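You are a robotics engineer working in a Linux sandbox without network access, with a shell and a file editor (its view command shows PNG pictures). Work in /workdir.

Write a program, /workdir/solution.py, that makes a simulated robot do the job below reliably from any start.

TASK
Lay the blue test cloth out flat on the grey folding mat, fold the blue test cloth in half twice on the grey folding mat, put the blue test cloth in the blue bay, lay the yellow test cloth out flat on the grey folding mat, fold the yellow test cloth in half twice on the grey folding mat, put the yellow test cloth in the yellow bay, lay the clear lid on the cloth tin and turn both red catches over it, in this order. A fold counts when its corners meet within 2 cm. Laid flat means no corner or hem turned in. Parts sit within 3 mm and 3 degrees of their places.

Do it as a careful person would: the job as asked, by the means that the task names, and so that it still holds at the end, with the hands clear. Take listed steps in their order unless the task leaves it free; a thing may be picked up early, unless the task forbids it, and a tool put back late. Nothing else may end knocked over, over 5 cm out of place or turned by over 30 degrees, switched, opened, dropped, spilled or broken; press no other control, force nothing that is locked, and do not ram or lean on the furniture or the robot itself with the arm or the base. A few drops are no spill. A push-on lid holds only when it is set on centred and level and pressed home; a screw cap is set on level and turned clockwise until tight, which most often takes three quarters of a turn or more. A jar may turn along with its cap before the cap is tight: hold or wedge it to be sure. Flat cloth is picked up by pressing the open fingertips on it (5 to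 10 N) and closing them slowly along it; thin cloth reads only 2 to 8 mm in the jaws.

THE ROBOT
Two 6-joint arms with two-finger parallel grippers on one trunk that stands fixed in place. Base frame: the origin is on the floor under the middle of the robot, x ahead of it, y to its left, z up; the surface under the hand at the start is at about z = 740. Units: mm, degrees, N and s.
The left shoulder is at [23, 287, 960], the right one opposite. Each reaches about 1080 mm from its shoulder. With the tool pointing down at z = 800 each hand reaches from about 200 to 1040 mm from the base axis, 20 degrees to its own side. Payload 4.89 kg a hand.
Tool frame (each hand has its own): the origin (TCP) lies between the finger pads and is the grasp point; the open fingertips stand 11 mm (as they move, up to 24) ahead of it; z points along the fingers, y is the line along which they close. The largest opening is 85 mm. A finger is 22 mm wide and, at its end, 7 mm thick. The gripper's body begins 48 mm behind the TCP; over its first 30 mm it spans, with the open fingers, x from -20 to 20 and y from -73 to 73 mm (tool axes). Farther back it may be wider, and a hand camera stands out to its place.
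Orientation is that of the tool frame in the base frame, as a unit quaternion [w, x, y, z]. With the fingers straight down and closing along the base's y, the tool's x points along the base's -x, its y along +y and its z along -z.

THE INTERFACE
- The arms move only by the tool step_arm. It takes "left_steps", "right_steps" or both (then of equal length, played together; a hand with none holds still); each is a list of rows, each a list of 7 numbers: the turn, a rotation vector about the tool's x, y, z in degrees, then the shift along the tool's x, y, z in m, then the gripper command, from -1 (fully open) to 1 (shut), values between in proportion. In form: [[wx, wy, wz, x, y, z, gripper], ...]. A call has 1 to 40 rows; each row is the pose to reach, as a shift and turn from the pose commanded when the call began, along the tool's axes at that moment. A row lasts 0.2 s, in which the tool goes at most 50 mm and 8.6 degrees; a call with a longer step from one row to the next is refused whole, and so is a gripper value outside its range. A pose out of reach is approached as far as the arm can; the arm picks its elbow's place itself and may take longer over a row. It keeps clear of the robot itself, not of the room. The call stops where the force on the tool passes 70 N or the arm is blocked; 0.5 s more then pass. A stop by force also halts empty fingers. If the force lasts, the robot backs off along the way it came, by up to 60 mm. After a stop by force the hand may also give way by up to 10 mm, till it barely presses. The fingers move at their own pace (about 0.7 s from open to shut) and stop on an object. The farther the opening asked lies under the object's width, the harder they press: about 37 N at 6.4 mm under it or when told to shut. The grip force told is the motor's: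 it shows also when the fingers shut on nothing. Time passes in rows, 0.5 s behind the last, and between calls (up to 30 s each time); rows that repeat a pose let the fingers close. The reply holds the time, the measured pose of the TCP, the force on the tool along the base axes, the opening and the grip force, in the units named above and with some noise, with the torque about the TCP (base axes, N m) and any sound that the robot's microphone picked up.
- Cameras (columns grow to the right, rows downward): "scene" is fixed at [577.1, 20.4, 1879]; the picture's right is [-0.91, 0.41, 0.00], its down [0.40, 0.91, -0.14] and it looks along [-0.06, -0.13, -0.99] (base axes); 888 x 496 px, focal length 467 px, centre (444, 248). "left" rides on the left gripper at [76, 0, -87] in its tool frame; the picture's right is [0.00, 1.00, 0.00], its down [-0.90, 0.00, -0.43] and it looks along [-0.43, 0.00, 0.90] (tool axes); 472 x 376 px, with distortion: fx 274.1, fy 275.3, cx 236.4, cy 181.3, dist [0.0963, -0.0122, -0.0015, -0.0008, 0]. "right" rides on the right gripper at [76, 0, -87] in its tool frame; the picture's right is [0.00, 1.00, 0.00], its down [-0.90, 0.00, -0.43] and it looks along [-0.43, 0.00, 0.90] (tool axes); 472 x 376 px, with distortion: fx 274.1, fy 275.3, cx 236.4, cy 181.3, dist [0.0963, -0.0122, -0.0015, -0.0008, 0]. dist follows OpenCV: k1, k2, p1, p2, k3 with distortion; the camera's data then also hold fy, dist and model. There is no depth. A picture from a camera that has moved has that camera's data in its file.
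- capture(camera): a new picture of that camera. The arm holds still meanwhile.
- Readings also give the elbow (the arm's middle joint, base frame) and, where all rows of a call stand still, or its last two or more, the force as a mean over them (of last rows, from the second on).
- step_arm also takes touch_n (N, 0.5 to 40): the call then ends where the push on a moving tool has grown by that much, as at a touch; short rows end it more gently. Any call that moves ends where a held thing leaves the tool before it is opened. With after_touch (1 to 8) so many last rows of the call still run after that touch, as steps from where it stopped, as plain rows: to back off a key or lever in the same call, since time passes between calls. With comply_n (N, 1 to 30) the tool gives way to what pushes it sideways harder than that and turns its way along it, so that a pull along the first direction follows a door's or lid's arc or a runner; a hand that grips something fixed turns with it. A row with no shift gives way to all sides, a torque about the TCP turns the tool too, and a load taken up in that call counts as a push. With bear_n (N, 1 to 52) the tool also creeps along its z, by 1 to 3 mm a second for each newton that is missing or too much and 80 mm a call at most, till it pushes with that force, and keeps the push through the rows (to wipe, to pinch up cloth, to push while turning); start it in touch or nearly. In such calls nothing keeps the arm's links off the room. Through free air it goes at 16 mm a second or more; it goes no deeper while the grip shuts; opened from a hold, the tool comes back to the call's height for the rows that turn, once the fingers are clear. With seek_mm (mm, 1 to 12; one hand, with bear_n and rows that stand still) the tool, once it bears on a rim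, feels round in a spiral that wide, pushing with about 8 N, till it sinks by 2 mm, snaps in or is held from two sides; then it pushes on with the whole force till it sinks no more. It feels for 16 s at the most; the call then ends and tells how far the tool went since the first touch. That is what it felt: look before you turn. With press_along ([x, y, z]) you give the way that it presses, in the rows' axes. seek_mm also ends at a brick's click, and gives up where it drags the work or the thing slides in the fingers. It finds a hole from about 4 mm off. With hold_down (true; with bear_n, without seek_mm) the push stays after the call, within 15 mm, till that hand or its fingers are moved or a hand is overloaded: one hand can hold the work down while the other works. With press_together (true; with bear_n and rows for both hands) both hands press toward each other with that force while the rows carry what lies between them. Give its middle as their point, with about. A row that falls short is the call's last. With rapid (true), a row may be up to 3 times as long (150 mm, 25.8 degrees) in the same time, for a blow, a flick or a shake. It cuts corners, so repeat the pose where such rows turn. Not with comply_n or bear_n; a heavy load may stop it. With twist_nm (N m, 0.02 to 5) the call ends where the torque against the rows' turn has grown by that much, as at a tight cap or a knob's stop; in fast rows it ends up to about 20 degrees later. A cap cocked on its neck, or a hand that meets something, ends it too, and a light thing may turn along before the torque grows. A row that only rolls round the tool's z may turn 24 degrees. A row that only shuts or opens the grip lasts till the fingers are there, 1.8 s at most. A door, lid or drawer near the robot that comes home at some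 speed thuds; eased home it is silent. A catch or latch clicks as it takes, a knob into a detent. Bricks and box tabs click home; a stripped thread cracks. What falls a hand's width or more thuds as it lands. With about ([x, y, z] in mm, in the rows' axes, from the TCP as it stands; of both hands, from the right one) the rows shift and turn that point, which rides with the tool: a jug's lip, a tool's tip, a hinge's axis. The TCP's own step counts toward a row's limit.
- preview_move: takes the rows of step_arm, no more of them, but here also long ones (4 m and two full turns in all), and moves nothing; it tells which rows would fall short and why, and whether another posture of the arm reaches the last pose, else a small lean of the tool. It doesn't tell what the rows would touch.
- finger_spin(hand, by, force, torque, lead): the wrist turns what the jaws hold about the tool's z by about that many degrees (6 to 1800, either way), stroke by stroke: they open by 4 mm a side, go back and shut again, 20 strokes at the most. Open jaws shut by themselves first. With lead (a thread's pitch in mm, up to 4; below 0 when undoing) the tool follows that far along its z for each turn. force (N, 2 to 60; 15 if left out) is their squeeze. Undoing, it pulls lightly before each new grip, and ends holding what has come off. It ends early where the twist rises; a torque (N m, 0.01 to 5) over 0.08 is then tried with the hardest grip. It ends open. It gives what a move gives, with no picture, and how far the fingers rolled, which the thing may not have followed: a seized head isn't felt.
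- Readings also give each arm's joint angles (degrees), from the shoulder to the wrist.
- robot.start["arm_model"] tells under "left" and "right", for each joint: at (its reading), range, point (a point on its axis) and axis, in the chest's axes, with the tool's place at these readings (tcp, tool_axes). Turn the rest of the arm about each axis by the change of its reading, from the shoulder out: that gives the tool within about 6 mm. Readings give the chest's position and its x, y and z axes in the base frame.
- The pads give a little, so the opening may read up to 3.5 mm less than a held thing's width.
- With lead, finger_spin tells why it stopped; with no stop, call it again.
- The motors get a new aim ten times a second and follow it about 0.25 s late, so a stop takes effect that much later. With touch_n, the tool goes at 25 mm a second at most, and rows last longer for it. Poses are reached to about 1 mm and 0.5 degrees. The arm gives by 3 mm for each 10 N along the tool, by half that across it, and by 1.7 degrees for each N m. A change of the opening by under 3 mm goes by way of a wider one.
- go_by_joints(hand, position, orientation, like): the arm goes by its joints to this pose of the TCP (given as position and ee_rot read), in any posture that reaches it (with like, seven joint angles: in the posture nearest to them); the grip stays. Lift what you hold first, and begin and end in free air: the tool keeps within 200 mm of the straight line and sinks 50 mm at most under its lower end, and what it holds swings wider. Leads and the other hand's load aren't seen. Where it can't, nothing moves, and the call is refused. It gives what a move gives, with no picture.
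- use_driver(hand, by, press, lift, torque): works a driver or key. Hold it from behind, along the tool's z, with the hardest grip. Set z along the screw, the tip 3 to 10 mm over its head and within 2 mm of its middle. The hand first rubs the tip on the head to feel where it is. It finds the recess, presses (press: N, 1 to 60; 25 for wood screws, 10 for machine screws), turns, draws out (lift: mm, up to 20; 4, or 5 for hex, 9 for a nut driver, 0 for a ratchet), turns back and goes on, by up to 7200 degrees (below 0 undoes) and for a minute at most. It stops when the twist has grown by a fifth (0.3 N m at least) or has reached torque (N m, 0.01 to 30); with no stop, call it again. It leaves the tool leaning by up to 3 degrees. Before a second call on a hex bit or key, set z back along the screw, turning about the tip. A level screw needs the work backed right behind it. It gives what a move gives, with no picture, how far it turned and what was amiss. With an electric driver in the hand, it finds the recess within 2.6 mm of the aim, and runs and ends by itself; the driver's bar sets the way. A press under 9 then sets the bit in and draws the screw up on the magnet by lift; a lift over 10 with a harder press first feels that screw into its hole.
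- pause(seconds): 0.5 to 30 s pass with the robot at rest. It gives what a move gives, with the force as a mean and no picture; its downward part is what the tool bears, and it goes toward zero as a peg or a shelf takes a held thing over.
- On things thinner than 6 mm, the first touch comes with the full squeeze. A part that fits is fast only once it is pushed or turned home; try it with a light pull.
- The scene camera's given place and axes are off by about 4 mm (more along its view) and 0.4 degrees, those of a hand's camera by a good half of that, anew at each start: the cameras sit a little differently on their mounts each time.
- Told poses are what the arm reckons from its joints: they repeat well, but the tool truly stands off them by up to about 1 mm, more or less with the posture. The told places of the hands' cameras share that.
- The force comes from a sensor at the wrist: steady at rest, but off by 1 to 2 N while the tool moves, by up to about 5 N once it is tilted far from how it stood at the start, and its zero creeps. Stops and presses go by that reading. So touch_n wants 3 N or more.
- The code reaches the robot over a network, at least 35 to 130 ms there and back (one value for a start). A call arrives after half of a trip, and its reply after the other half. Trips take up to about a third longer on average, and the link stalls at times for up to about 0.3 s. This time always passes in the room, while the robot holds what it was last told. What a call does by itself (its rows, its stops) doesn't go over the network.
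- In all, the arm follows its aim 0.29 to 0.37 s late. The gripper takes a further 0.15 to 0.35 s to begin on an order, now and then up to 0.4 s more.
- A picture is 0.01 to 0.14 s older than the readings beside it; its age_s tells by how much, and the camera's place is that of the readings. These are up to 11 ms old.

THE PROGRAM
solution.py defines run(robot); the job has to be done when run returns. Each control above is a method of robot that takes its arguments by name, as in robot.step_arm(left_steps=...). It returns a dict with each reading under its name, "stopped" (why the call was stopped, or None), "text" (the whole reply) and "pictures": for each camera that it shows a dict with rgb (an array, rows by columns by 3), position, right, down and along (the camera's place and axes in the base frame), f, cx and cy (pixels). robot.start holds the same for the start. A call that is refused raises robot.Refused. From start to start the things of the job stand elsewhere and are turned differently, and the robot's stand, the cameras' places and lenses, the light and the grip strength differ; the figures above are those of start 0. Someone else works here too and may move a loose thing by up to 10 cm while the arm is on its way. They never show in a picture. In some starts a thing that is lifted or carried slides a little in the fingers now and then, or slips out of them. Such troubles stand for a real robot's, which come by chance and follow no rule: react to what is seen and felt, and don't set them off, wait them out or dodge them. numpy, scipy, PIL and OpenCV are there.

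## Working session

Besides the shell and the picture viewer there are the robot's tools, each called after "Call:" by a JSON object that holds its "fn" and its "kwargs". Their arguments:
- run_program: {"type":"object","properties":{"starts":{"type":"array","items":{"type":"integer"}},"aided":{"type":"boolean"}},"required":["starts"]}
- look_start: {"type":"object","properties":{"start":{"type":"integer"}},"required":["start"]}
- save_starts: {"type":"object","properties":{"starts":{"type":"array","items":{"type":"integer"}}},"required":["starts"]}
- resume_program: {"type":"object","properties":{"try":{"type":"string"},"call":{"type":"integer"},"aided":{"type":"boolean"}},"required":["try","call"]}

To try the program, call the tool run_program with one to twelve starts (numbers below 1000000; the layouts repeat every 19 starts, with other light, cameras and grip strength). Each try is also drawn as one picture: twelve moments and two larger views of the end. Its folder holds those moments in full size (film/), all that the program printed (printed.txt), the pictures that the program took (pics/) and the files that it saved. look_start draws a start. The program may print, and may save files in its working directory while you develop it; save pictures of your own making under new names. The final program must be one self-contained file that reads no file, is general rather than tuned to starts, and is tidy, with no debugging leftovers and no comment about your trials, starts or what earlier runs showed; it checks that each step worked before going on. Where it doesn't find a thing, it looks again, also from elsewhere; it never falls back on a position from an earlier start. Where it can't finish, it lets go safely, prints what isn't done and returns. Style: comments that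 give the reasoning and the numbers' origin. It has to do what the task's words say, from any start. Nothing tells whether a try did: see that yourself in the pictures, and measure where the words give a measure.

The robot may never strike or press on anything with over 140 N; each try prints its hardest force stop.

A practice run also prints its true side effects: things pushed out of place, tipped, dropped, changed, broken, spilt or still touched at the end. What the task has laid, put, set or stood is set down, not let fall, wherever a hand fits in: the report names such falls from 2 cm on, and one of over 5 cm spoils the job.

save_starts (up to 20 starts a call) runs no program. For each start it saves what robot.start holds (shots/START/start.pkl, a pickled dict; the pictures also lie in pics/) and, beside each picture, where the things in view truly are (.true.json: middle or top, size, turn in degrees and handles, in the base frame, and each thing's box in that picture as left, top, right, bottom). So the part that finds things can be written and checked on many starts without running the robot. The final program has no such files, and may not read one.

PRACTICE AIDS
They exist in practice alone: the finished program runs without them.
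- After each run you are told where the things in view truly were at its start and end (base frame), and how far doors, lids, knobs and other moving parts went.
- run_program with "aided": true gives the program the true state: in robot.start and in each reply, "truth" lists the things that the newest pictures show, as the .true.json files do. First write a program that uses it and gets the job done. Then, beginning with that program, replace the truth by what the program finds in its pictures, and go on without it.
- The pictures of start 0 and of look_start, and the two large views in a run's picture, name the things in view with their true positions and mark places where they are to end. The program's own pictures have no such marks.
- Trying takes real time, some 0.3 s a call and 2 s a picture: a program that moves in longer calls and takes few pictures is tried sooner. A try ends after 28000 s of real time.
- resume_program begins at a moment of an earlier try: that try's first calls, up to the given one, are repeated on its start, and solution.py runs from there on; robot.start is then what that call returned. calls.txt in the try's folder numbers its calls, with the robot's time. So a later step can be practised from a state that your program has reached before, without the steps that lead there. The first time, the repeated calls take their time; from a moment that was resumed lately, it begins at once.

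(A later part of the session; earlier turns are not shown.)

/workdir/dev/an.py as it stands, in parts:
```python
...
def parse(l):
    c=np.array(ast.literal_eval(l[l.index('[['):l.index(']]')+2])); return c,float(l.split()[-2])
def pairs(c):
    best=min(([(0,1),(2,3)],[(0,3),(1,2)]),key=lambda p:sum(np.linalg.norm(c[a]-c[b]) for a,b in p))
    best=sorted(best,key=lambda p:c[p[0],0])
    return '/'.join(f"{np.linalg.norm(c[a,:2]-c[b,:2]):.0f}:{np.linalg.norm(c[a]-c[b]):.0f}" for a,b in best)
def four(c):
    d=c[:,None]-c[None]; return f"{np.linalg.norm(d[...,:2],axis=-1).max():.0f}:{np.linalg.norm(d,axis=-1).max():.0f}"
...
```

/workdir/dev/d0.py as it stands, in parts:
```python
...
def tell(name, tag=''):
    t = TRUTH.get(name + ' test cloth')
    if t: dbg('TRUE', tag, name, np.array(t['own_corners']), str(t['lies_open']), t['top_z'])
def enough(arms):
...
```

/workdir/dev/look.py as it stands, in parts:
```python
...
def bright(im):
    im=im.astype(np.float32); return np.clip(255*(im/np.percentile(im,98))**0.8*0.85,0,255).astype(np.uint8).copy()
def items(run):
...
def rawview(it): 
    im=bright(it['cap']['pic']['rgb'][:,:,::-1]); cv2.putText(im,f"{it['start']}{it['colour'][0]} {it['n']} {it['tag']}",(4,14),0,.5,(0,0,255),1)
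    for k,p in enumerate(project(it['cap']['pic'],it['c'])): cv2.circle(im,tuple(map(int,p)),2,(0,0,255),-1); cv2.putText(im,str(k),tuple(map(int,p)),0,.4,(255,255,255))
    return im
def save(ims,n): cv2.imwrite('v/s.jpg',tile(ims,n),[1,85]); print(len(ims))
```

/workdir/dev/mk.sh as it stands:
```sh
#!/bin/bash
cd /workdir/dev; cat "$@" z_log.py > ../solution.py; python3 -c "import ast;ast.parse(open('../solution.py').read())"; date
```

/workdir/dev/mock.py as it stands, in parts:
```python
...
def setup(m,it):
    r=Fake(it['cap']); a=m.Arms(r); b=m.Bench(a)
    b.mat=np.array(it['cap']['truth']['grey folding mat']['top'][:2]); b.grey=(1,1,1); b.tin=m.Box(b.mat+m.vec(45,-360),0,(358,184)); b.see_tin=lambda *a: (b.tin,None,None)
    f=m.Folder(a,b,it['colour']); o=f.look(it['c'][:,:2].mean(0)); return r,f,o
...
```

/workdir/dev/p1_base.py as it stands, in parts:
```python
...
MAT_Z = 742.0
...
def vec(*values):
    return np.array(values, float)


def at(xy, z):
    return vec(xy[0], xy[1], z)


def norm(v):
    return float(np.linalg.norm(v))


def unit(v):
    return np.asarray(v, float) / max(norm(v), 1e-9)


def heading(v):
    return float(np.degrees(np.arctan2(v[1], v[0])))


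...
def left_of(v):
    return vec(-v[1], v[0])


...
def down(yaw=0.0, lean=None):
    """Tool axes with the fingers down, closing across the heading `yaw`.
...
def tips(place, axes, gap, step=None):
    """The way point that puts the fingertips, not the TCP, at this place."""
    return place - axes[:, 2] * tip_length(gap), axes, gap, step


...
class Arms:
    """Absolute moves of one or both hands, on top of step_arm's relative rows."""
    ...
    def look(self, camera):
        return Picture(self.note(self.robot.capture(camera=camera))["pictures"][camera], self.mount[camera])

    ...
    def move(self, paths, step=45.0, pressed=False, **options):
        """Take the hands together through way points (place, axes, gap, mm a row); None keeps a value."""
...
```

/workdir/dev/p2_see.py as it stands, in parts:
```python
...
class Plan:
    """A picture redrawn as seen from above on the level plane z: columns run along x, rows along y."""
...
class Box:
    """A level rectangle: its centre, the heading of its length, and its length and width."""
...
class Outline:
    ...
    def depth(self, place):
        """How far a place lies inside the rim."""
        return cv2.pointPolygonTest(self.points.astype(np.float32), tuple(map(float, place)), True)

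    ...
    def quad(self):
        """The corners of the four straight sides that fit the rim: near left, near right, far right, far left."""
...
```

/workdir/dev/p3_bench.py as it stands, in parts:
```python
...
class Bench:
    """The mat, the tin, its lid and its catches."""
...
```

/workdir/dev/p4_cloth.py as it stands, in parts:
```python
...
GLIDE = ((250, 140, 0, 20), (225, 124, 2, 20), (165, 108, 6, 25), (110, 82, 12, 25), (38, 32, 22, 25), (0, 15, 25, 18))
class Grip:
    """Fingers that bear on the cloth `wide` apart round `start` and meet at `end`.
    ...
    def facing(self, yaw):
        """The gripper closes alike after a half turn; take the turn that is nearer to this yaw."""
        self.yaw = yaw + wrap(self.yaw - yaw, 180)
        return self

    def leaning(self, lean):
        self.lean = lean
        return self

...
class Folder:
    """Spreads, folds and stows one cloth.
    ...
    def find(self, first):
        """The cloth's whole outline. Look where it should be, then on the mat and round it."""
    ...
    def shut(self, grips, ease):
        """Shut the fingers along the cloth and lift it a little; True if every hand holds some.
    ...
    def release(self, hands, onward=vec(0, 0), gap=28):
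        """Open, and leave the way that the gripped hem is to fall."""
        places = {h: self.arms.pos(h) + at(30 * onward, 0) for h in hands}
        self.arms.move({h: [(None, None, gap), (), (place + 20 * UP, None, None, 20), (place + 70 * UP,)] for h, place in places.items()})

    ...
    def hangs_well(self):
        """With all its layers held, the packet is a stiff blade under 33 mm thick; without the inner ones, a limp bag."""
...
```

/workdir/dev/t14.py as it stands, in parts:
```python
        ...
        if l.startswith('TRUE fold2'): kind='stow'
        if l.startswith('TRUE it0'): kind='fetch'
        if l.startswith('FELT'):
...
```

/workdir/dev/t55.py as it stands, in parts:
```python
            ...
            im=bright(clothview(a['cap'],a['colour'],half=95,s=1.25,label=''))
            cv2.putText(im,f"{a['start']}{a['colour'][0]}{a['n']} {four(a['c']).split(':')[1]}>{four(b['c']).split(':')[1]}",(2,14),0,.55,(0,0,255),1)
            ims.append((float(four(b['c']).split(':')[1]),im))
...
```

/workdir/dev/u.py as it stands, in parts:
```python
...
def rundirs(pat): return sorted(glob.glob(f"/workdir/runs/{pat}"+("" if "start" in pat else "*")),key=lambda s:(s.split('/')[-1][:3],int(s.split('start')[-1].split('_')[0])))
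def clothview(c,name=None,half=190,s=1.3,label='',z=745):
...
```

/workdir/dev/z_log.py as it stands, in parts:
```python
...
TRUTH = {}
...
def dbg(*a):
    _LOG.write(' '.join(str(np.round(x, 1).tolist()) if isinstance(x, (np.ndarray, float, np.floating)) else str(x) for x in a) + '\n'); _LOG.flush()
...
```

View /workdir/dev/v/s.jpg

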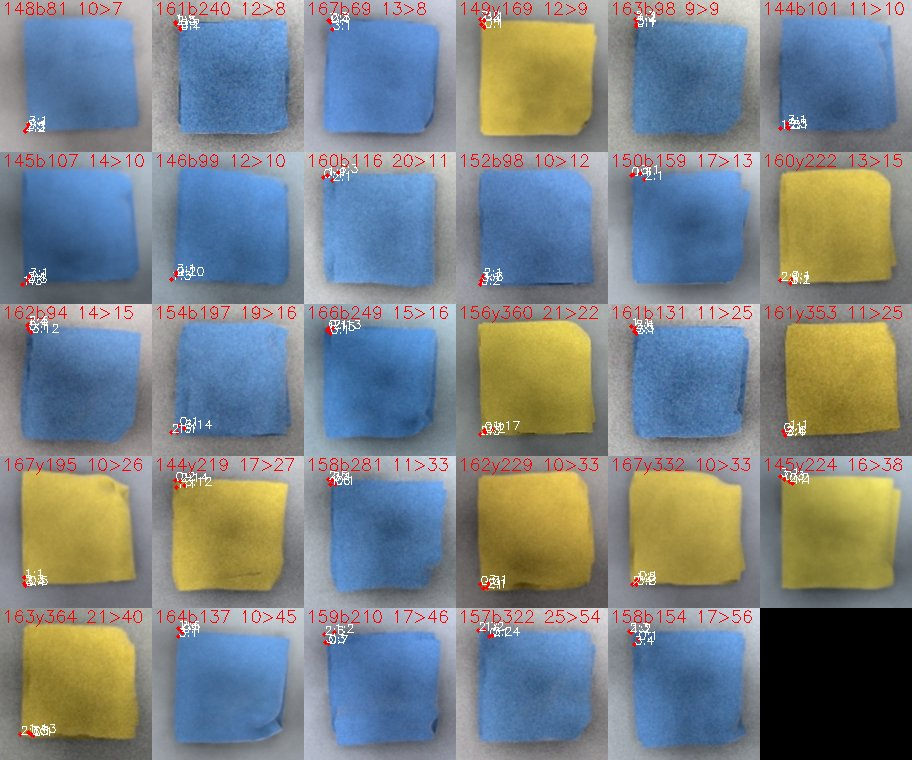

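```bash
cd /workdir/dev; cat > g1.py <<'EOF'
LIMIT = 5000
def tell(name, tag=''):
    t = TRUTH.get(name + ' test cloth')
    if t: dbg('TRUE', tag, name, np.array(t['own_corners']), str(t['lies_open']), t['top_z'])
def enough(arms): pass
def setup(robot):
    a = Arms(robot); b = Bench(a)
    pic = a.look('right')
    b.mat = np.array(TRUTH['grey folding mat']['top'][:2]); b.tin = Box(b.mat + vec(45, -360), 0, (358, 184))
    plan = Plan(pic, b.mat - vec(0, 150), vec(160, 60), mm=4); b.grey = np.median(plan.rgb[plan.seen], 0)
    colour = min(('blue', 'yellow'), key=lambda c: norm(np.array(TRUTH[c + ' test cloth']['centre'][:2]) - b.mat) if c + ' test cloth' in TRUTH else 1e9)
    dbg('TRUE it0', colour, np.zeros((4, 3)), '0', 0)
    return a, b, Folder(a, b, colour)
def zscoop(f, packet, bite=24, lean=25, wide=60, low=1.0):
    arms = f.arms
    first, last = packet.quad()[1:3]
    inward = left_of(unit(last - first)); rim = (first + last) / 2; rim = rim - packet.depth(rim) * inward
    grip = Grip(rim + (bite - 12) * inward, rim + bite * inward, wide, heading(inward) + 90).facing(0).leaning(lean * inward)
    grip.press = -low
    hang = 140 - bite
    ok = arms.move({"right": [grip.pose(wide, 100), grip.pose(wide, 20), grip.pose(wide, low, 9), ()]}) and f.shut({"right": grip}, 2)
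    ok = ok and arms.move({"right": [tips(at(grip.end + 0.4 * hang * inward, MAT_Z + 0.8 * hang), down(grip.yaw), 0, 20),
                                     tips(at(grip.end + 0.8 * hang * inward, MAT_Z + hang + 35), down(grip.yaw), 0, 25), (), ()]})
    if not ok: f.release(["right"])
    return hang if ok else None
def zlay(f, hang):
    onward = vec(0, -1); goal = f.middle + vec(0, -90)
    def pose(to_go, z, tilt, step):
        return tips(at(goal - to_go * onward, MAT_Z + z), down(0, -onward * tilt), 0, step)
    f.arms.move({"right": [pose(235, hang + 25, 0, 30), (), ()] + [pose(to_go, z + (hang - 128) * (z - 15) / 115, tilt, step) for to_go, z, tilt, step in GLIDE]})
    f.release(["right"], 0.5 * onward, 24)
def run(robot):
    a, b, f = setup(robot)
    for i in range(3):
        packet = f.find(f.middle); tell(f.colour, 'relay' if i else 'fold2')
        if i == 2: break
        hang = zscoop(f, packet)
        if hang:
            f.hangs_well(); zlay(f, hang)
EOF
./mk.sh p1_base.py p2_see.py p3_bench.py p4_cloth.py g1.py
```

```text
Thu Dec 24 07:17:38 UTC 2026
```

Call:
{"fn": "resume_program", "kwargs": {"try": "066_start164", "call": 136, "aided": true}}

```text
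start 164: the program ran to its end; ended at 320 s after 21 calls; force stops 0; side effects: none; picture: runs/067_start164/film.png
truly, at the start (base frame, mm): blue test cloth middle [847.0, -9.0, 757.0], its own corners [[756.0, -13.0, 741.0], [760.0, -91.0, 741.0], [868.0, -118.0, 743.0], [964.0, 82.0, 743.0]], 40% lying open; grey folding mat top [495.0, -182.0, 742.0], turned -90.0 degrees; blue bay top [450.0, -542.0, 744.0], turned -90.0 degrees; yellow test cloth middle [796.0, -295.0, 756.0], its own corners [[789.0, -234.0, 740.0], [718.0, -294.0, 756.0], [820.0, -417.0, 741.0], [882.0, -293.0, 741.0]], 28% lying open; yellow bay top [630.0, -542.0, 744.0], turned -90.0 degrees; clear tin lid middle [527.0, 79.0, 759.0], turned 161.0 degrees; front turn catch middle [348.0, -538.0, 800.0], turned to -0.0 degrees (shut 0.0, open 90.0); cloth tin middle [540.0, -542.0, 765.0], turned -90.0 degrees; back turn catch middle [732.0, -538.0, 800.0], turned to 0.0 degrees (shut 0.0, open 90.0)
truly, at the end (base frame, mm): blue test cloth middle [487.0, -121.0, 754.0], its own corners [[507.0, -86.0, 743.0], [551.0, -74.0, 768.0], [545.0, -95.0, 764.0], [479.0, -110.0, 743.0]], 27% lying open; grey folding mat top [495.0, -182.0, 742.0], turned -90.0 degrees; blue bay top [450.0, -542.0, 744.0], turned -90.0 degrees; yellow test cloth middle [796.0, -295.0, 756.0], its own corners [[789.0, -234.0, 740.0], [718.0, -294.0, 756.0], [820.0, -417.0, 741.0], [882.0, -293.0, 741.0]], 28% lying open; yellow bay top [630.0, -542.0, 744.0], turned -90.0 degrees; clear tin lid middle [503.0, 183.0, 757.0], turned 90.0 degrees
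truly, parts that move: front turn catch turns from 0 (shut) to 90 (open) degrees: -0 at the start, -0 to -0 on the way, -0 at the end; back turn catch turns from 0 (shut) to 90 (open) degrees: 0 at the start, 0 to 0 on the way, 0 at the end
```

```bash
cd /workdir/dev; python3 an.py 067; cat > t56.py <<'EOF'
from look import *
from an import four
import sys
ims=[]
for run in sys.argv[1].split(','):
  for it in items(run):
    if it['tag'] in ('carry','shut','hang'): ims.append(cv2.resize(rawview(it),(300,240)))
    elif it['tag'] in ('fold2','relay','bay'):
        im=bright(clothview(it['cap'],it['colour'],half=96,s=.8)); cv2.putText(im,f"{run} {it['tag']} {four(it['c'])}",(2,14),0,.55,(0,0,255),1)
        ims.append(cv2.copyMakeBorder(im,0,0,30,30,0))
save(ims,int(sys.argv[2]))
EOF
python3 t56.py 067 5
```

```text
164b F2 10:10 [ 0 45 1.5] r 44:55 [ 0 38 1.5] r 80:84  t=320
5
```

View /workdir/dev/v/s.jpg

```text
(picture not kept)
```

```bash
cd /workdir/dev; cut -c1-250 ../runs/067_start164/log.txt | head -30; ls -la --time-style=full-iso ../runs/067_start164 | head; ls ../runs | tail -2
```

```text
[1 1s t=None] capture  {'camera': 'right'}
TRUE it0 blue [[0.0, 0.0, 0.0], [0.0, 0.0, 0.0], [0.0, 0.0, 0.0], [0.0, 0.0, 0.0]] 0 0
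[2 2s t=280.5] step_arm 3  l:[375.3, 157.9, 1019.7] F[0.7, -0.4, 0.4] T[0.03, 0.1] g24.4/0.0 r:[505.8, -112.1, 1102.7] F[-0.2, 0.6, 0.1] T[-0.08, -0.04] g85.1/0.1
[3 3s t=None] capture  {'camera': 'right'}
TRUE fold2 blue [[541.0, -74.0, 743.0], [546.0, -69.0, 746.0], [544.0, -72.0, 747.0], [536.0, -69.0, 743.0]] 0.26 772.0
[4 6s t=283.7] step_arm 12  r:[472.2, -200.9, 775.7] F[0.2, 0.4, 0.9] T[-0.13, 0.06] g60.1/0.1
[5 16s t=286.4] step_arm 9  r:[474.4, -191.5, 772.9] F[-0.5, -0.6, 7.4] T[0.02, 0.09] g2.4/35.1
[6 24s t=287.5] step_arm 2  r:[473.6, -191.4, 788.3] F[-0.2, 0.8, 0.7] T[-0.17, 0.0] g1.5/35.0
GRIP 1.5
[7 37s t=290.1] step_arm 10  r:[488.1, -87.5, 917.3] F[0.3, 0.7, -0.1] T[-0.06, 0.03] g1.5/35.2
[8 38s t=None] capture  {'camera': 'right'}
TRUE carry blue [[508.0, -82.0, 743.0], [518.0, -87.0, 747.0], [526.0, -85.0, 773.0], [500.0, -79.0, 743.0]] 0.13 907.0
HANG 0 45.4 0 1.5
[9 72s t=295.6] step_arm 24  r:[495.5, -212.3, 779.7] F[0.4, 1.8, 2.0] T[-0.14, 0.1] g1.5/35.0
[10 79s t=297.9] step_arm 6  r:[495.6, -228.2, 849.7] F[0.1, 0.2, 0.6] T[-0.09, 0.03] g23.5/0.0
[11 82s t=300.3] step_arm 9  l:[375.1, 157.9, 1019.7] F[0.6, -0.1, 0.8] T[0.02, 0.06] g24.4/0.1 r:[506.7, -110.1, 1103.0] F[0.1, 0.6, -0.1] T[-0.07, 0.0] g84.7/0.1
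[12 83s t=None] capture  {'camera': 'right'}
TRUE relay blue [[498.0, -83.0, 751.0], [531.0, -77.0, 758.0], [540.0, -96.0, 777.0], [498.0, -84.0, 744.0]] 0.23 777.0
[13 86s t=303.5] step_arm 12  r:[497.4, -211.0, 775.0] F[0.1, 0.3, 1.3] T[-0.14, 0.04] g60.1/0.0
[14 93s t=306.3] step_arm 9  r:[499.2, -203.3, 771.5] F[1.6, -3.0, 6.8] T[-0.1, 0.04] g2.0/35.5
[15 97s t=307.4] step_arm 2  r:[497.7, -201.7, 786.8] F[0.5, 0.2, 0.7] T[-0.09, 0.08] g1.5/34.8
GRIP 1.5
[16 112s t=310.0] step_arm 10  r:[507.4, -98.6, 918.2] F[0.2, 0.2, -0.1] T[-0.01, 0.01] g1.5/35.0
[17 113s t=None] capture  {'camera': 'right'}
TRUE carry blue [[503.0, -84.0, 745.0], [549.0, -81.0, 753.0], [548.0, -74.0, 782.0], [498.0, -84.0, 745.0]] 0.12 905.0
HANG 0 38.5 0 1.5
[18 145s t=315.5] step_arm 24  r:[496.2, -211.9, 779.5] F[-0.5, 1.5, 1.8] T[-0.11, -0.04] g1.5/34.4
[19 151s t=317.9] step_arm 6  r:[495.6, -227.6, 849.5] F[0.7, 0.3, 0.4] T[-0.08, 0.11] g23.5/0.0
[20 154s t=320.4] step_arm 9  l:[375.0, 157.9, 1019.8] F[-0.5, -0.5, 0.8] T[0.08, -0.05] g24.4/0.1 r:[504.3, -112.2, 1103.2] F[-0.1, 0.7, -0.6] T[-0.1, -0.01] g85.1/0.1
[21 155s t=None] capture  {'camera': 'right'}
total 2516
drwxr-xr-x   4 agent agent    4096 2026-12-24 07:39:35.694271494 +0000 .
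drwxr-xr-x 253 agent agent   12288 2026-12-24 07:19:42.094221150 +0000 ..
-rw-r--r--   1 agent agent    3102 1970-01-01 00:00:00.000000000 +0000 calls.txt
-rw-r--r--   1 agent agent 1134215 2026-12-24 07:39:06.410270259 +0000 caps.pkl
drwxr-xr-x   2 agent agent    4096 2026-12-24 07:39:35.686271494 +0000 film
-rw-r--r--   1 agent agent 1323708 1970-01-01 00:00:00.000000000 +0000 film.png
-rw-r--r--   1 agent agent    2662 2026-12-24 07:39:06.494270263 +0000 log.txt
drwxr-xr-x   2 agent agent    4096 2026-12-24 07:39:06.398885016 +0000 pics
-rw-r--r--   1 agent agent       0 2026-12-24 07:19:42.642931514 +0000 printed.txt
066_start167
067_start164
```

```bash
cd /workdir/dev; cat > t57.py <<'EOF'
import sys,re,numpy as np
from u import rundirs
from an import parse,four
rows=[]
for run in ('065','066'):
  for d in rundirs(run):
    L=open(d+'/log.txt').read().split('\n'); kw='D'; prev=None; hand=None; car=None; shut=''
    for i,l in enumerate(L):
        if l.startswith('KW'): kw=l.split('hold=')[1][0]+l.split('flip=')[1][:1].replace('1','')
        m=re.search(r' r:(\[[^\]]*\]) F(\[[^\]]*\]).* g([\d.]+)/[\d.]+',l)
        if m: hand=np.array(eval(m.group(1)))
        if l.startswith('GRIP'):
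            m=re.search(r' r:(\[[^\]]*\]) F(\[[^\]]*\]).* g([\d.]+)/[\d.]+',L[i-2]); shut=f"Fz{eval(m.group(2))[2]:4.1f} g{m.group(3)}" if m else ''
        if l.startswith('TRUE'):
            w=l.split(); c=parse(l)[0]
            if w[1]=='carry': car=(c-hand,shut)
            if w[1] in('fold2','relay','bay'):
                if w[1]!='fold2' and car is not None and float(four(prev[1]).split(':')[1])<=18:
                    c0=car[0]; o=np.argsort(prev[1][:,2])
                    rows.append((float(four(c).split(':')[1]),f"{d[-3:]}{w[2][0]} {kw:2s} {prev[0][0]} {four(prev[1]):6s} {car[1]} hang {four(c0):6s} x{c0[:,0].round().astype(int)} y{c0[:,1].round().astype(int)} z{(c0[:,2]+140).round().astype(int)} > {w[1][0]} {four(c)}"))
                prev=(w[1],c); car=None
for r in sorted(rows): print(r[1])
EOF
python3 t57.py
```

```text
148b A- r 7:8    Fz 7.4 g2.8 hang 16:18  x[20  5  4 20] y[66 61 64 66] z[-15 -18 -16 -10] > b 6:6
149y D- r 8:8    Fz 4.0 g3.1 hang 35:35  x[ 0 32 30 13] y[65 51 55 58] z[-14 -15 -20 -15] > r 6:6
144b A- r 10:10  Fz 6.1 g2.4 hang 36:36  x[-9 -4  9 27] y[67 71 67 63] z[ -9 -12 -13  -7] > r 7:7
148b A  r 5:7    Fz 4.5 g2.8 hang 13:15  x[ 8 -4 -5  7] y[65 61 62 66] z[-16 -17 -15  -8] > r 7:7
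148b D- f 10:10  Fz 5.8 g3.2 hang 12:13  x[ -7 -17 -18  -6] y[62 57 57 59] z[-16 -17 -15 -10] > r 5:7
149y D- r 6:6    Fz 4.7 g3.1 hang 40:40  x[-28  11  10 -11] y[66 57 61 63] z[-11 -15 -20 -17] > b 7:7
150b A  r 11:14  Fz 2.7 g2.7 hang 13:14  x[-12  -9 -21 -15] y[56 52 58 62] z[-15 -14 -11 -13] > r 5:7
148b A  r 7:7    Fz 8.5 g2.8 hang 15:17  x[16  2  2 16] y[64 59 62 63] z[-16 -18 -16 -10] > r 7:8
149y A  r 9:9    Fz 7.7 g2.7 hang 49:49  x[ 2 45 36 17] y[66 42 51 59] z[-14 -13 -20 -16] > r 8:8
152b A- r 10:11  Fz 1.2 g2.8 hang 26:26  x[ 8  0 26 25] y[59 59 59 60] z[-16 -13 -12 -13] > r 6:8
161b D  f 11:12  Fz 3.0 g3.1 hang 43:43  x[  0  28  26 -14] y[60 51 59 57] z[-15  -9  -7 -11] > r 6:8
161b D  r 6:8    Fz 3.5 g3.1 hang 44:44  x[ 5 35 34 -8] y[68 55 63 63] z[-12  -6  -4  -9] > b 7:8
167b D  f 13:13  Fz 5.4 g2.8 hang 15:16  x[-1 10 11 -4] y[62 62 60 58] z[-16 -16 -12  -8] > r 8:8
145b A- r 9:10   Fz 5.3 g2.4 hang 29:29  x[-17 -12   5  12] y[57 61 61 56] z[-14 -18 -19 -13] > r 7:9
145b D  r 7:9    Fz 1.8 g2.7 hang 35:36  x[-18 -10  12  16] y[62 66 69 65] z[-13 -16 -15  -7] > r 7:9
146b A  r 6:10   Fz 2.2 g2.7 hang 29:30  x[-7  4  8 22] y[68 71 69 71] z[-11 -15 -15  -5] > r 6:9
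149y D  f 12:12  Fz 2.3 g3.1 hang 23:23  x[ 0 22 17 13] y[56 50 49 50] z[-13 -13 -22 -18] > r 9:9
152b D- r 6:8    Fz 1.2 g2.8 hang 25:25  x[-3 -7 18 14] y[70 66 68 68] z[-14 -11 -12 -12] > b 9:9
163b D  f 9:9    Fz 2.9 g3.2 hang 29:30  x[-4 -2 25 20] y[53 53 48 45] z[-11 -16 -17  -5] > r 8:9
144b D- f 11:11  Fz 2.8 g3.2 hang 30:30  x[-25 -19  -8   4] y[52 58 52 58] z[-10 -16 -19 -11] > r 10:10
145b D  f 13:14  Fz 5.9 g3.2 hang 32:32  x[-25 -20   1   7] y[53 59 61 57] z[-11 -13 -14  -7] > r 9:10
145y D- r 8:9    Fz 4.7 g2.7 hang 21:23  x[  7  -9 -14  -3] y[65 66 62 63] z[ -7  -7 -15 -17] > r 10:10
146b A- f 11:12  Fz 2.8 g2.7 hang 25:26  x[-22 -11  -6   3] y[56 55 54 54] z[ -5 -18 -14 -11] > r 8:10
146b D  r 6:9    Fz 3.8 g2.7 hang 23:23  x[-21 -10  -6   2] y[67 70 68 69] z[-10 -16 -17 -10] > b 9:10
146b D  r 8:10   Fz 0.5 g2.7 hang 23:23  x[-10  -2   4  13] y[65 70 66 66] z[-10 -14 -15  -8] > r 6:10
144b A  r 13:13  Fz 0.9 g2.8 hang 32:32  x[-6  2 14 26] y[68 70 68 64] z[ -9 -12 -14  -6] > b 10:11
145b A- r 7:9    Fz 2.1 g2.4 hang 30:32  x[-1  2 27 29] y[63 65 64 60] z[-16 -18 -14  -6] > b 9:11
145y A- r 10:10  Fz 2.7 g2.7 hang 27:29  x[22 -4 -5 15] y[60 62 58 58] z[ -8 -13 -17 -18] > b 10:11
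149b D  r 14:14  Fz 2.9 g2.7 hang 17:18  x[ 8 -8 -6  4] y[59 52 55 56] z[-11  -7 -20 -18] > r 11:11
152b D  r 11:12  Fz 5.9 g2.8 hang 21:22  x[-16 -14   6   2] y[49 47 53 55] z[-21 -16 -16 -16] > r 10:11
163b D  r 12:12  Fz 3.7 g3.2 hang 26:27  x[-11  -8  15  15] y[69 63 66 65] z[ -9 -12 -16  -6] > b 11:11
149b D- r 11:11  Fz 2.6 g2.7 hang 23:25  x[18 -4 -4 14] y[62 54 55 59] z[ -9  -3 -18 -15] > b 12:12
152b A- f 10:10  Fz 4.7 g4.0 hang 27:27  x[-30 -30  -8 -13] y[48 43 58 62] z[-18 -12 -14 -14] > r 11:12
163b D  r 8:9    Fz 5.1 g3.2 hang 26:27  x[-6 -4 19 19] y[67 61 61 61] z[-11 -14 -18  -8] > r 12:12
165b D  r 14:16  Fz 7.8 g3.2 hang 13:15  x[18 16  6  6] y[51 42 49 51] z[-16  -9 -10 -16] > r 10:12
165b D  r 14:17  Fz 4.1 g2.4 hang 18:19  x[  5   7 -10 -10] y[72 59 65 66] z[-14 -12 -10 -15] > b 9:12
144b A- r 7:7    Fz 3.5 g2.4 hang 35:35  x[-32 -26 -10   2] y[62 68 68 69] z[ -4 -10 -12  -9] > r 13:13
150b A  f 17:17  Fz 6.5 g3.6 hang 17:17  x[ 0  8 -9 -1] y[53 39 42 53] z[-17 -13 -15 -17] > r 13:13
160b D  r 11:11  Fz 3.9 g2.8 hang 19:21  x[14 -1 -5 10] y[62 59 62 57] z[-18 -19  -8  -9] > b 13:13
160y D  r 15:15  Fz 8.5 g3.2 hang 19:19  x[  0 -12 -12  -2] y[58 43 57 56] z[ -8 -11 -16 -15] > r 13:13
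162b D  r 12:15  Fz 2.1 g3.2 hang 33:34  x[-4  4 20 28] y[68 68 63 59] z[ -8 -12 -15  -3] > b 12:13
167b D  r 8:8    Fz 4.7 g3.2 hang 16:17  x[ 3 15 15 -1] y[62 55 54 55] z[-16 -18 -14 -10] > b 13:13
150b A- r 13:13  Fz 6.6 g2.3 hang 18:19  x[ -2   4 -14  -3] y[51 45 48 52] z[-18 -15 -19 -20] > r 11:14
154b D  r 14:16  Fz 6.2 g2.9 hang 18:18  x[  4  -2  -9 -13] y[62 62 64 56] z[-13 -17 -21 -14] > r 12:14
156b D  r 16:16  Fz 7.8 g2.9 hang 21:22  x[21  1  6 20] y[52 47 47 46] z[-16 -17  -5  -6] > r 14:14
160y D  r 13:13  Fz 5.8 g3.2 hang 19:19  x[ -5 -18 -18  -8] y[55 41 53 50] z[ -8 -10 -16 -16] > b 14:14
156b D  r 17:17  Fz14.7 g2.4 hang 25:26  x[-13 -17 -30  -5] y[53 43 50 54] z[-20 -19  -6 -11] > r 15:15
160y D  f 13:13  Fz 6.1 g3.2 hang 19:19  x[ -4 -18 -21  -6] y[59 46 63 58] z[-10 -10 -14 -16] > r 15:15
162b D  f 12:14  Fz 2.1 g3.6 hang 33:33  x[ 4 11 27 33] y[60 59 52 45] z[ -7 -11 -11   0] > r 12:15
150b D  r 5:7    Fz 2.8 g2.7 hang 12:12  x[-10  -8 -20 -14] y[58 58 59 62] z[-15 -12 -13 -16] > b 16:16
154b A  r 12:14  Fz 4.8 g2.5 hang 21:21  x[ -4 -15 -22 -24] y[62 63 68 56] z[-15 -14 -16 -11] > b 15:16
154b D- r 14:16  Fz 9.1 g2.9 hang 23:24  x[  9   2 -10 -13] y[57 56 59 49] z[-16 -26 -26 -13] > r 14:16
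166b D  f 8:15   Fz 0.1 g2.8 hang 34:34  x[ -9  13   3 -20] y[54 53 39 44] z[-10  -5   4  -1] > r 14:16
156b D  r 14:14  Fz11.3 g2.0 hang 18:19  x[10 -1 -4 13] y[58 49 59 53] z[-18 -21  -6  -9] > r 17:17
165b D  r 10:12  Fz 5.8 g2.9 hang 21:21  x[21 21  5  3] y[69 55 62 65] z[-14 -10 -10 -15] > r 14:17
156b D  r 15:15  Fz10.3 g2.4 hang 18:22  x[  0  -9 -11   4] y[70 56 72 68] z[-14 -15   0  -3] > r 23:23
161b D  f 11:11  Fz 2.2 g10.9 hang 34:36  x[25  1  3 -8] y[40 50 52 49] z[  6 -12 -18  -5] > r 23:25
161y D  f 10:11  Fz 0.4 g3.9 hang 37:37  x[  4  14 -18 -20] y[64 59 40 51] z[ -9  -3  -1 -13] > r 22:25
167y D  f 10:10  Fz 5.9 g8.1 hang 43:44  x[-34   8  -5 -12] y[35 42 51 44] z[  3  -8 -11 -13] > r 22:26
144y D- f 14:17  Fz 2.9 g2.8 hang 18:22  x[17 13 15 23] y[55 55 49 40] z[-14  -2   7  -4] > r 27:27
166b D  r 14:16  Fz 3.7 g3.7 hang 34:35  x[-10  16   7 -18] y[46 43 23 42] z[-14  -8   6  -7] > r 28:28
158b D  f 10:11  Fz 2.8 g2.9 hang 46:46  x[-30  12  12 -12] y[57 45 39 54] z[  3  14  -2 -13] > r 32:33
162y D  f 10:10  Fz 5.3 g3.2 hang 33:33  x[-25  -2   3   8] y[57 51 44 53] z[-11 -18 -20 -13] > r 30:33
167y D  f 10:10  Fz 3.8 g3.2 hang 62:63  x[ 17 -33 -10  -5] y[40  3 39 54] z[-11   0 -23 -20] > r 33:33
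145y D- f 16:16  Fz-0.7 g3.2 hang 33:34  x[20 -3 -4 12] y[34 58 54 50] z[ -2  -7 -11 -18] > r 38:38
164b D  f 10:10  Fz 2.2 g3.5 hang 44:57  x[-8 23 24 -7] y[40 40 63 32] z[-10  -9  25 -11] > r 45:45
159b D  f 17:17  Fz 1.6 g3.6 hang 17:47  x[ 6 -3 -3 -6] y[60 46 56 50] z[ 23   3 -23  -8] > r 46:46
158b D  f 17:17  Fz 2.3 g1.4 hang 45:56  x[-27  12  15   8] y[62 42 47 60] z[ -1 -35 -35  -2] > r 55:56
```

```bash
cd /workdir/dev; cat > t58.py <<'EOF'
from look import *
from an import four
import sys
ims=[]
for run in ('065','066'):
    its=[it for it in items(run) if it['tag'] in('fold1','fold2','relay','bay','carry')]
    for z,a,c,b in zip(its,its[1:],its[2:],its[3:]):
        if a['tag']=='fold2' and c['tag']=='carry' and float(four(a['c']).split(':')[0])<22:
            im=cv2.resize(bright(c['cap']['pic']['rgb'][10:230,146:336,::-1]),None,fx=1,fy=1)
            p=bright(clothview(a['cap'],a['colour'],half=88,s=.8,label=''))[:220,110:220]
            im=np.hstack([im,p])
            cv2.putText(im,f"{a['start']}{a['colour'][0]}{a['n']} {four(a['c']).split(':')[1]}>{four(b['c']).split(':')[1]}",(2,14),0,.55,(0,0,255),1)
            ims.append((float(four(b['c']).split(':')[1]),im))
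save([im for _,im in sorted(ims,key=lambda x:x[0])],5)
EOF
python3 t58.py
```

```text
29
```

View /workdir/dev/v/s.jpg

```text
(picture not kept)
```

```bash
cd /workdir/dev; cat > t59.py <<'EOF'
import sys,re,numpy as np
from u import rundirs
from an import parse,four
rows=[]
for run in ('065','066'):
  for d in rundirs(run):
    T=[l for l in open(d+'/log.txt') if l.startswith('TRUE') and l.split()[1] in('fold1','fold2','relay','bay')]
    for i,l in enumerate(T):
        w=l.split()
        if w[1]=='fold2' and float(four(parse(l)[0]).split(':')[0])<30 and i+1<len(T) and T[i+1].split()[1]=='relay':
            nxt=[]
            for x in T[i+1:i+4]:
                if x.split()[1] not in('relay','bay'): break
                nxt.append(f"{four(parse(x)[0]).split(':')[1]}(h{float(x.split()[-1])-742:.0f})")
            rows.append((float(four(parse(T[i+1])[0]).split(':')[1]),f"{d[-3:]}{w[2][0]} strip h{float(T[i-1].split()[-1])-742:.0f}  F2 {four(parse(l)[0])} h{float(w[-1])-742:.0f} > {' '.join(nxt)}"))
for r in sorted(rows): print(r[1])
EOF
python3 t59.py; grep -l "press1\|press2" *.py ../runs/*/log.txt | head; grep -h "TRUE fold1\|TRUE press1" ../runs/053_start[0-3]/log.txt | cut -c1-150 | head -12
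```

```text
148b strip h7  F2 10:10 h19 > 7(h15) 7(h12) 8(h11)
161b strip h17  F2 11:12 h25 > 8(h26) 8(h24)
167b strip h21  F2 13:13 h21 > 8(h24) 13(h29)
149y strip h14  F2 12:12 h25 > 9(h13) 8(h12) 6(h14)
163b strip h19  F2 9:9 h30 > 9(h18) 12(h16) 11(h20)
144b strip h7  F2 11:11 h24 > 10(h19) 7(h21) 13(h20)
145b strip h8  F2 13:14 h27 > 10(h15) 9(h16) 9(h14)
146b strip h17  F2 11:12 h30 > 10(h14) 10(h13) 9(h12)
160b strip h12  F2 20:20 h19 > 11(h14) 13(h19)
152b strip h6  F2 10:10 h27 > 12(h36) 11(h15) 8(h16)
150b strip h8  F2 17:17 h28 > 13(h35) 14(h17) 7(h13)
160y strip h8  F2 13:13 h28 > 15(h32) 13(h34) 14(h37)
162b strip h23  F2 12:14 h25 > 15(h14) 13(h19)
154b strip h15  F2 18:19 h26 > 16(h20) 16(h17) 14(h15)
165b strip h12  F2 28:28 h34 > 16(h31) 12(h17) 17(h16)
166b strip h17  F2 8:15 h26 > 16(h31) 28(h38) 27(h40)
156y strip h17  F2 16:21 h27 > 22(h33) 26(h37) 26(h36)
161b strip h15  F2 11:11 h26 > 25(h38) 29(h34) 25(h32)
161y strip h13  F2 10:11 h23 > 25(h33) 36(h34) 33(h33)
167y strip h8  F2 10:10 h26 > 26(h30) 22(h31) 29(h32)
144y strip h18  F2 14:17 h22 > 27(h34) 39(h28) 39(h29)
158b strip h12  F2 10:11 h36 > 33(h24) 48(h23) 50(h19)
162y strip h21  F2 10:10 h30 > 33(h28) 10(h28)
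167y strip h14  F2 10:10 h29 > 33(h37) 59(h30) 55(h49)
145y strip h8  F2 16:16 h21 > 38(h23) 9(h13) 10(h14)
163y strip h13  F2 16:21 h36 > 40(h33) 46(h32) 67(h36)
164b strip h7  F2 10:10 h30 > 45(h32) 48(h46) 67(h47)
159b strip h11  F2 17:17 h30 > 46(h35) 56(h32) 87(h45)
157b strip h22  F2 19:25 h33 > 54(h25) 78(h41) 122(h44)
158b strip h15  F2 17:17 h20 > 56(h43) 68(h41) 81(h39)
153b strip h19  F2 26:27 h22 > 61(h32) 117(h51)
an.py
f1.py
p4_054.py
p4_055.py
t27.py
t36.py
t54.py
../runs/052_start0/log.txt
../runs/052_start1/log.txt
../runs/052_start10/log.txt
TRUE fold1 blue [[399.0, -31.0, 745.0], [396.0, -33.0, 744.0], [668.0, -33.0, 747.0], [670.0, -32.0, 751.0]] 0.53 752.0
TRUE press1 blue [[399.0, -32.0, 745.0], [396.0, -33.0, 743.0], [668.0, -33.0, 747.0], [670.0, -32.0, 751.0]] 0.53 752.0
TRUE fold1 yellow [[393.0, -36.0, 743.0], [401.0, -49.0, 744.0], [672.0, -42.0, 743.0], [654.0, -32.0, 743.0]] 0.52 758.0
TRUE fold1 blue [[448.0, -30.0, 751.0], [449.0, -32.0, 743.0], [715.0, -34.0, 749.0], [715.0, -41.0, 758.0]] 0.52 758.0
TRUE press1 blue [[448.0, -30.0, 751.0], [449.0, -32.0, 743.0], [715.0, -34.0, 749.0], [715.0, -41.0, 758.0]] 0.52 758.0
TRUE fold1 yellow [[719.0, -37.0, 748.0], [718.0, -33.0, 748.0], [442.0, -32.0, 743.0], [445.0, -32.0, 744.0]] 0.52 760.0
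TRUE fold1 blue [[350.0, -35.0, 746.0], [361.0, -47.0, 753.0], [619.0, -32.0, 743.0], [614.0, -36.0, 744.0]] 0.51 757.0
TRUE press1 blue [[350.0, -35.0, 747.0], [361.0, -47.0, 753.0], [619.0, -32.0, 743.0], [614.0, -36.0, 744.0]] 0.51 758.0
TRUE fold1 yellow [[346.0, -32.0, 751.0], [345.0, -30.0, 743.0], [613.0, -34.0, 743.0], [618.0, -36.0, 743.0]] 0.53 751.0
TRUE fold1 blue [[477.0, -216.0, 743.0], [747.0, -209.0, 743.0], [764.0, 20.0, 743.0], [492.0, 38.0, 743.0]] 0.92 764.0
TRUE fold1 blue [[451.0, -30.0, 744.0], [720.0, -55.0, 747.0], [727.0, -50.0, 747.0], [455.0, -38.0, 745.0]] 0.52 754.0
TRUE press1 blue [[451.0, -30.0, 744.0], [720.0, -55.0, 747.0], [727.0, -50.0, 747.0], [455.0, -38.0, 745.0]] 0.52 754.0
```

```bash
cd /workdir/dev; cat > t60.py <<'EOF'
import sys,re,numpy as np
from u import rundirs
from an import parse,four,pairs
for d in rundirs(sys.argv[1]):
    L=open(d+'/log.txt').read().split('\n'); on=False; s=''
    for i,l in enumerate(L):
        w=l.split()
        if l.startswith('TRUE') and w[1] in('fold1','fold2','it0'):
            if on and 'R' in s: print(s,'->',four(parse(l)[0]))
            on=w[1]=='fold1'; s=f"{d[-3:]}{w[2][0]} {pairs(parse(l)[0])} " if on else ''
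        if not on: continue
        if l.startswith('FELT'): s+=f"{w[1][0].upper()}{w[2]} "
        if l.startswith('BARE'): s+=f"b{w[1]} "
        if l.startswith('AGAIN'): s+='AGAIN '+w[1]+' '
        if l.startswith('GRIP'):
            m=re.findall(r' ([lr]):\[[^\]]*\] F(\[[^\]]*\]) T\[[^\]]*\] g([\d.]+)',L[i-2])
            s+='{'+' '.join(f"{h}{eval(f)[2]:.0f}/{g}" for h,f,g in m)+'} '+l[5:]+' '
EOF
python3 t60.py 066; grep -h "TRUE fold2 blue\|TRUE relay blue" ../runs/066_start165/log.txt | head -1 | cut -c1-200;  grep -h "TRUE fold2 y" ../runs/066_start165/log.txt | cut -c1-200
```

```text
156b 8:14/13:13 R7.0 L1.4 b2.0 L10.9 {l2/0.0 r-0/1.5} 1.5 0.0 AGAIN left L10.6 {l2/2.4} 2.0  -> 56:56
156b 3:3/7:8 R6.7 L1.2 b1.0 L10.4 {l2/2.4 r3/2.4} 2.4 2.4  -> 34:34
156y 13:20/6:9 R5.0 L2.9 b1.5 L8.0 {l4/5.9 r3/1.5} 1.5 3.3  -> 16:21
157b 8:21/3:6 R3.6 L1.2 b6.5 L1.9 b3.0 L9.4 {l4/0.0 r3/1.9} 1.9 0.0 AGAIN left L11.8 {l0/3.1} 3.1  -> 49:49
157b 7:7/18:19 R6.6 L2.4 b2.0 L9.7 {l4/0.0 r1/1.9} 1.9 0.0 AGAIN left L9.7 {l2/0.0} 0.0  -> 236:236
157b 9:9/6:7 R0.2 R1.6 {r-0/1.2} 1.2  -> 278:278
157b 7:8/15:23 R4.8 L2.6 b0.0 L8.5 {l5/3.1 r3/1.6} 1.6 3.1  -> 19:25
158b 1:14/7:7 R5.7 L0.5 L4.3 b6.5 L1.8 b0.0 L8.0 {l4/2.5 r2/1.4} 1.4 2.5  -> 17:17
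158b 5:5/9:9 R5.4 L2.3 b0.0 L4.5 {l3/2.2 r1/1.4} 1.4 2.2  -> 10:11
159b 4:5/1:1 R4.3 L2.3 b4.5 L1.7 b4.0 L1.4 b0.0 L8.2 {l4/0.0 r0/1.6} 1.6 0.0 AGAIN left L9.2 {l0/6.0} 5.6  -> 230:230
159b 11:11/4:7 R0.4 R2.6 {r0/2.0} 2.0  -> 202:202
159b 6:6/23:23 R6.9 L2.7 b0.0 L8.0 {l2/2.4 r7/8.4} 2.0 2.4  -> 17:17
159b 7:26/8:8 R6.3 L2.7 b-0.5 L5.0 {l2/7.6 r9/1.6} 1.6 2.0  -> 38:38
160b 5:5/9:9 R5.5 L2.7 b1.0 L6.1 {l3/2.4 r1/0.0} 0.0 2.0 AGAIN right R5.5 {r1/3.6} 3.6  -> 20:20
160y 6:6/1:1 R6.7 L3.2 b0.5 L7.5 {l3/2.8 r0/1.6} 1.6 2.8  -> 13:13
161b 4:5/0:2 R8.9 L3.1 b-1.0 L8.4 {l1/2.8 r-0/1.7} 1.7 2.8  -> 11:11
161b 9:18/2:2 R9.4 L1.0 b0.0 L8.6 {l4/2.8 r1/1.7} 1.7 2.8  -> 11:12
161y 1:2/12:17 R4.6 L0.4 L4.4 b1.0 L9.7 {l4/3.1 r0/1.7} 1.7 3.1  -> 10:11
162b 2:3/5:9 R5.0 L2.7 b3.0 L8.3 {l4/0.0 r1/1.6} 1.6 0.0 AGAIN left L11.6 {l4/3.2} 3.2  -> 12:14
162y 44:45/27:27 R0.5 R2.5 {r-0/1.6} 1.6  -> 299:302
162y 1:1/4:4 R6.2 L3.1 b0.5 L9.1 {l5/5.6 r1/1.6} 1.6 4.8  -> 10:10
163b 5:6/3:3 R7.1 L2.1 b5.0 L1.4 b0.5 L7.1 {l4/7.6 r1/1.5} 1.5 2.4  -> 9:9
163y 16:18/7:17 R6.2 L2.8 b2.5 L6.8 {l3/6.4 r2/8.4} 8.0 2.4  -> 244:244
163y 9:9/4:14 R0.8 R3.3 {r-2/2.4} 2.4  -> 214:215
163y 6:6/4:9 R5.5 L2.8 b-0.5 L7.6 {l1/3.2 r2/8.4} 2.0 3.2  -> 16:21
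164b 3:3/1:2 R4.1 L2.0 b5.0 L0.1 L2.7 b6.0 L1.3 b0.5 L6.7 {l3/4.4 r1/1.5} 1.5 4.0  -> 10:10
164b 36:38/12:12 R3.6 L1.7 b1.0 L5.2 {l5/0.0 r0/0.0} 0.0 0.0  -> 239:240
164b 33:35/7:7 R0.2 R1.9 {r2/2.9} 2.9  -> 226:226
165b 1:1/9:9 R7.1 L2.9 b0.0 L8.1 {l3/1.9 r0/0.0} 0.0 1.9 AGAIN right R5.3 {r1/1.6} 1.6  -> 135:135
165b 1:1/4:4 R5.4 L1.4 b-0.5 L6.4 {l4/2.9 r1/1.6} 1.6 2.9  -> 28:28
165y 2:2/3:3 R6.5 L3.2 b0.0 L7.7 {l3/1.6 r3/1.6} 1.6 1.6  -> 140:140
166b 7:7/5:6 R4.5 L0.7 L4.0 b0.5 L9.4 {l3/2.1 r3/1.6} 1.6 2.1  -> 33:33
166b 5:9/2:2 R6.5 L0.2 L4.1 b4.5 L0.4 L3.4 b4.0 L0.7 L4.1 b0.5 L6.1 {l4/5.3 r0/1.6} 1.6 2.8  -> 8:15
167b 6:11/1:1 R3.2 L1.3 b0.0 L7.6 {l2/3.2 r2/1.6} 1.6 2.8  -> 13:13
167y 4:4/2:7 R5.5 L2.5 b7.0 L2.3 b-0.5 L10.0 {l1/3.2 r4/1.6} 1.6 3.2  -> 10:10
167y 6:6/2:6 R4.6 L2.1 b0.0 L7.0 {l3/2.3 r2/1.6} 1.6 2.3  -> 10:10
TRUE fold2 blue [[584.0, -35.0, 743.0], [589.0, -39.0, 743.0], [637.0, -103.0, 743.0], [628.0, -163.0, 743.0]] 0.32 785.0
TRUE fold2 yellow [[497.0, -29.0, 743.0], [451.0, -161.0, 744.0], [437.0, -146.0, 747.0], [497.0, -39.0, 745.0]] 0.32 781.0
```

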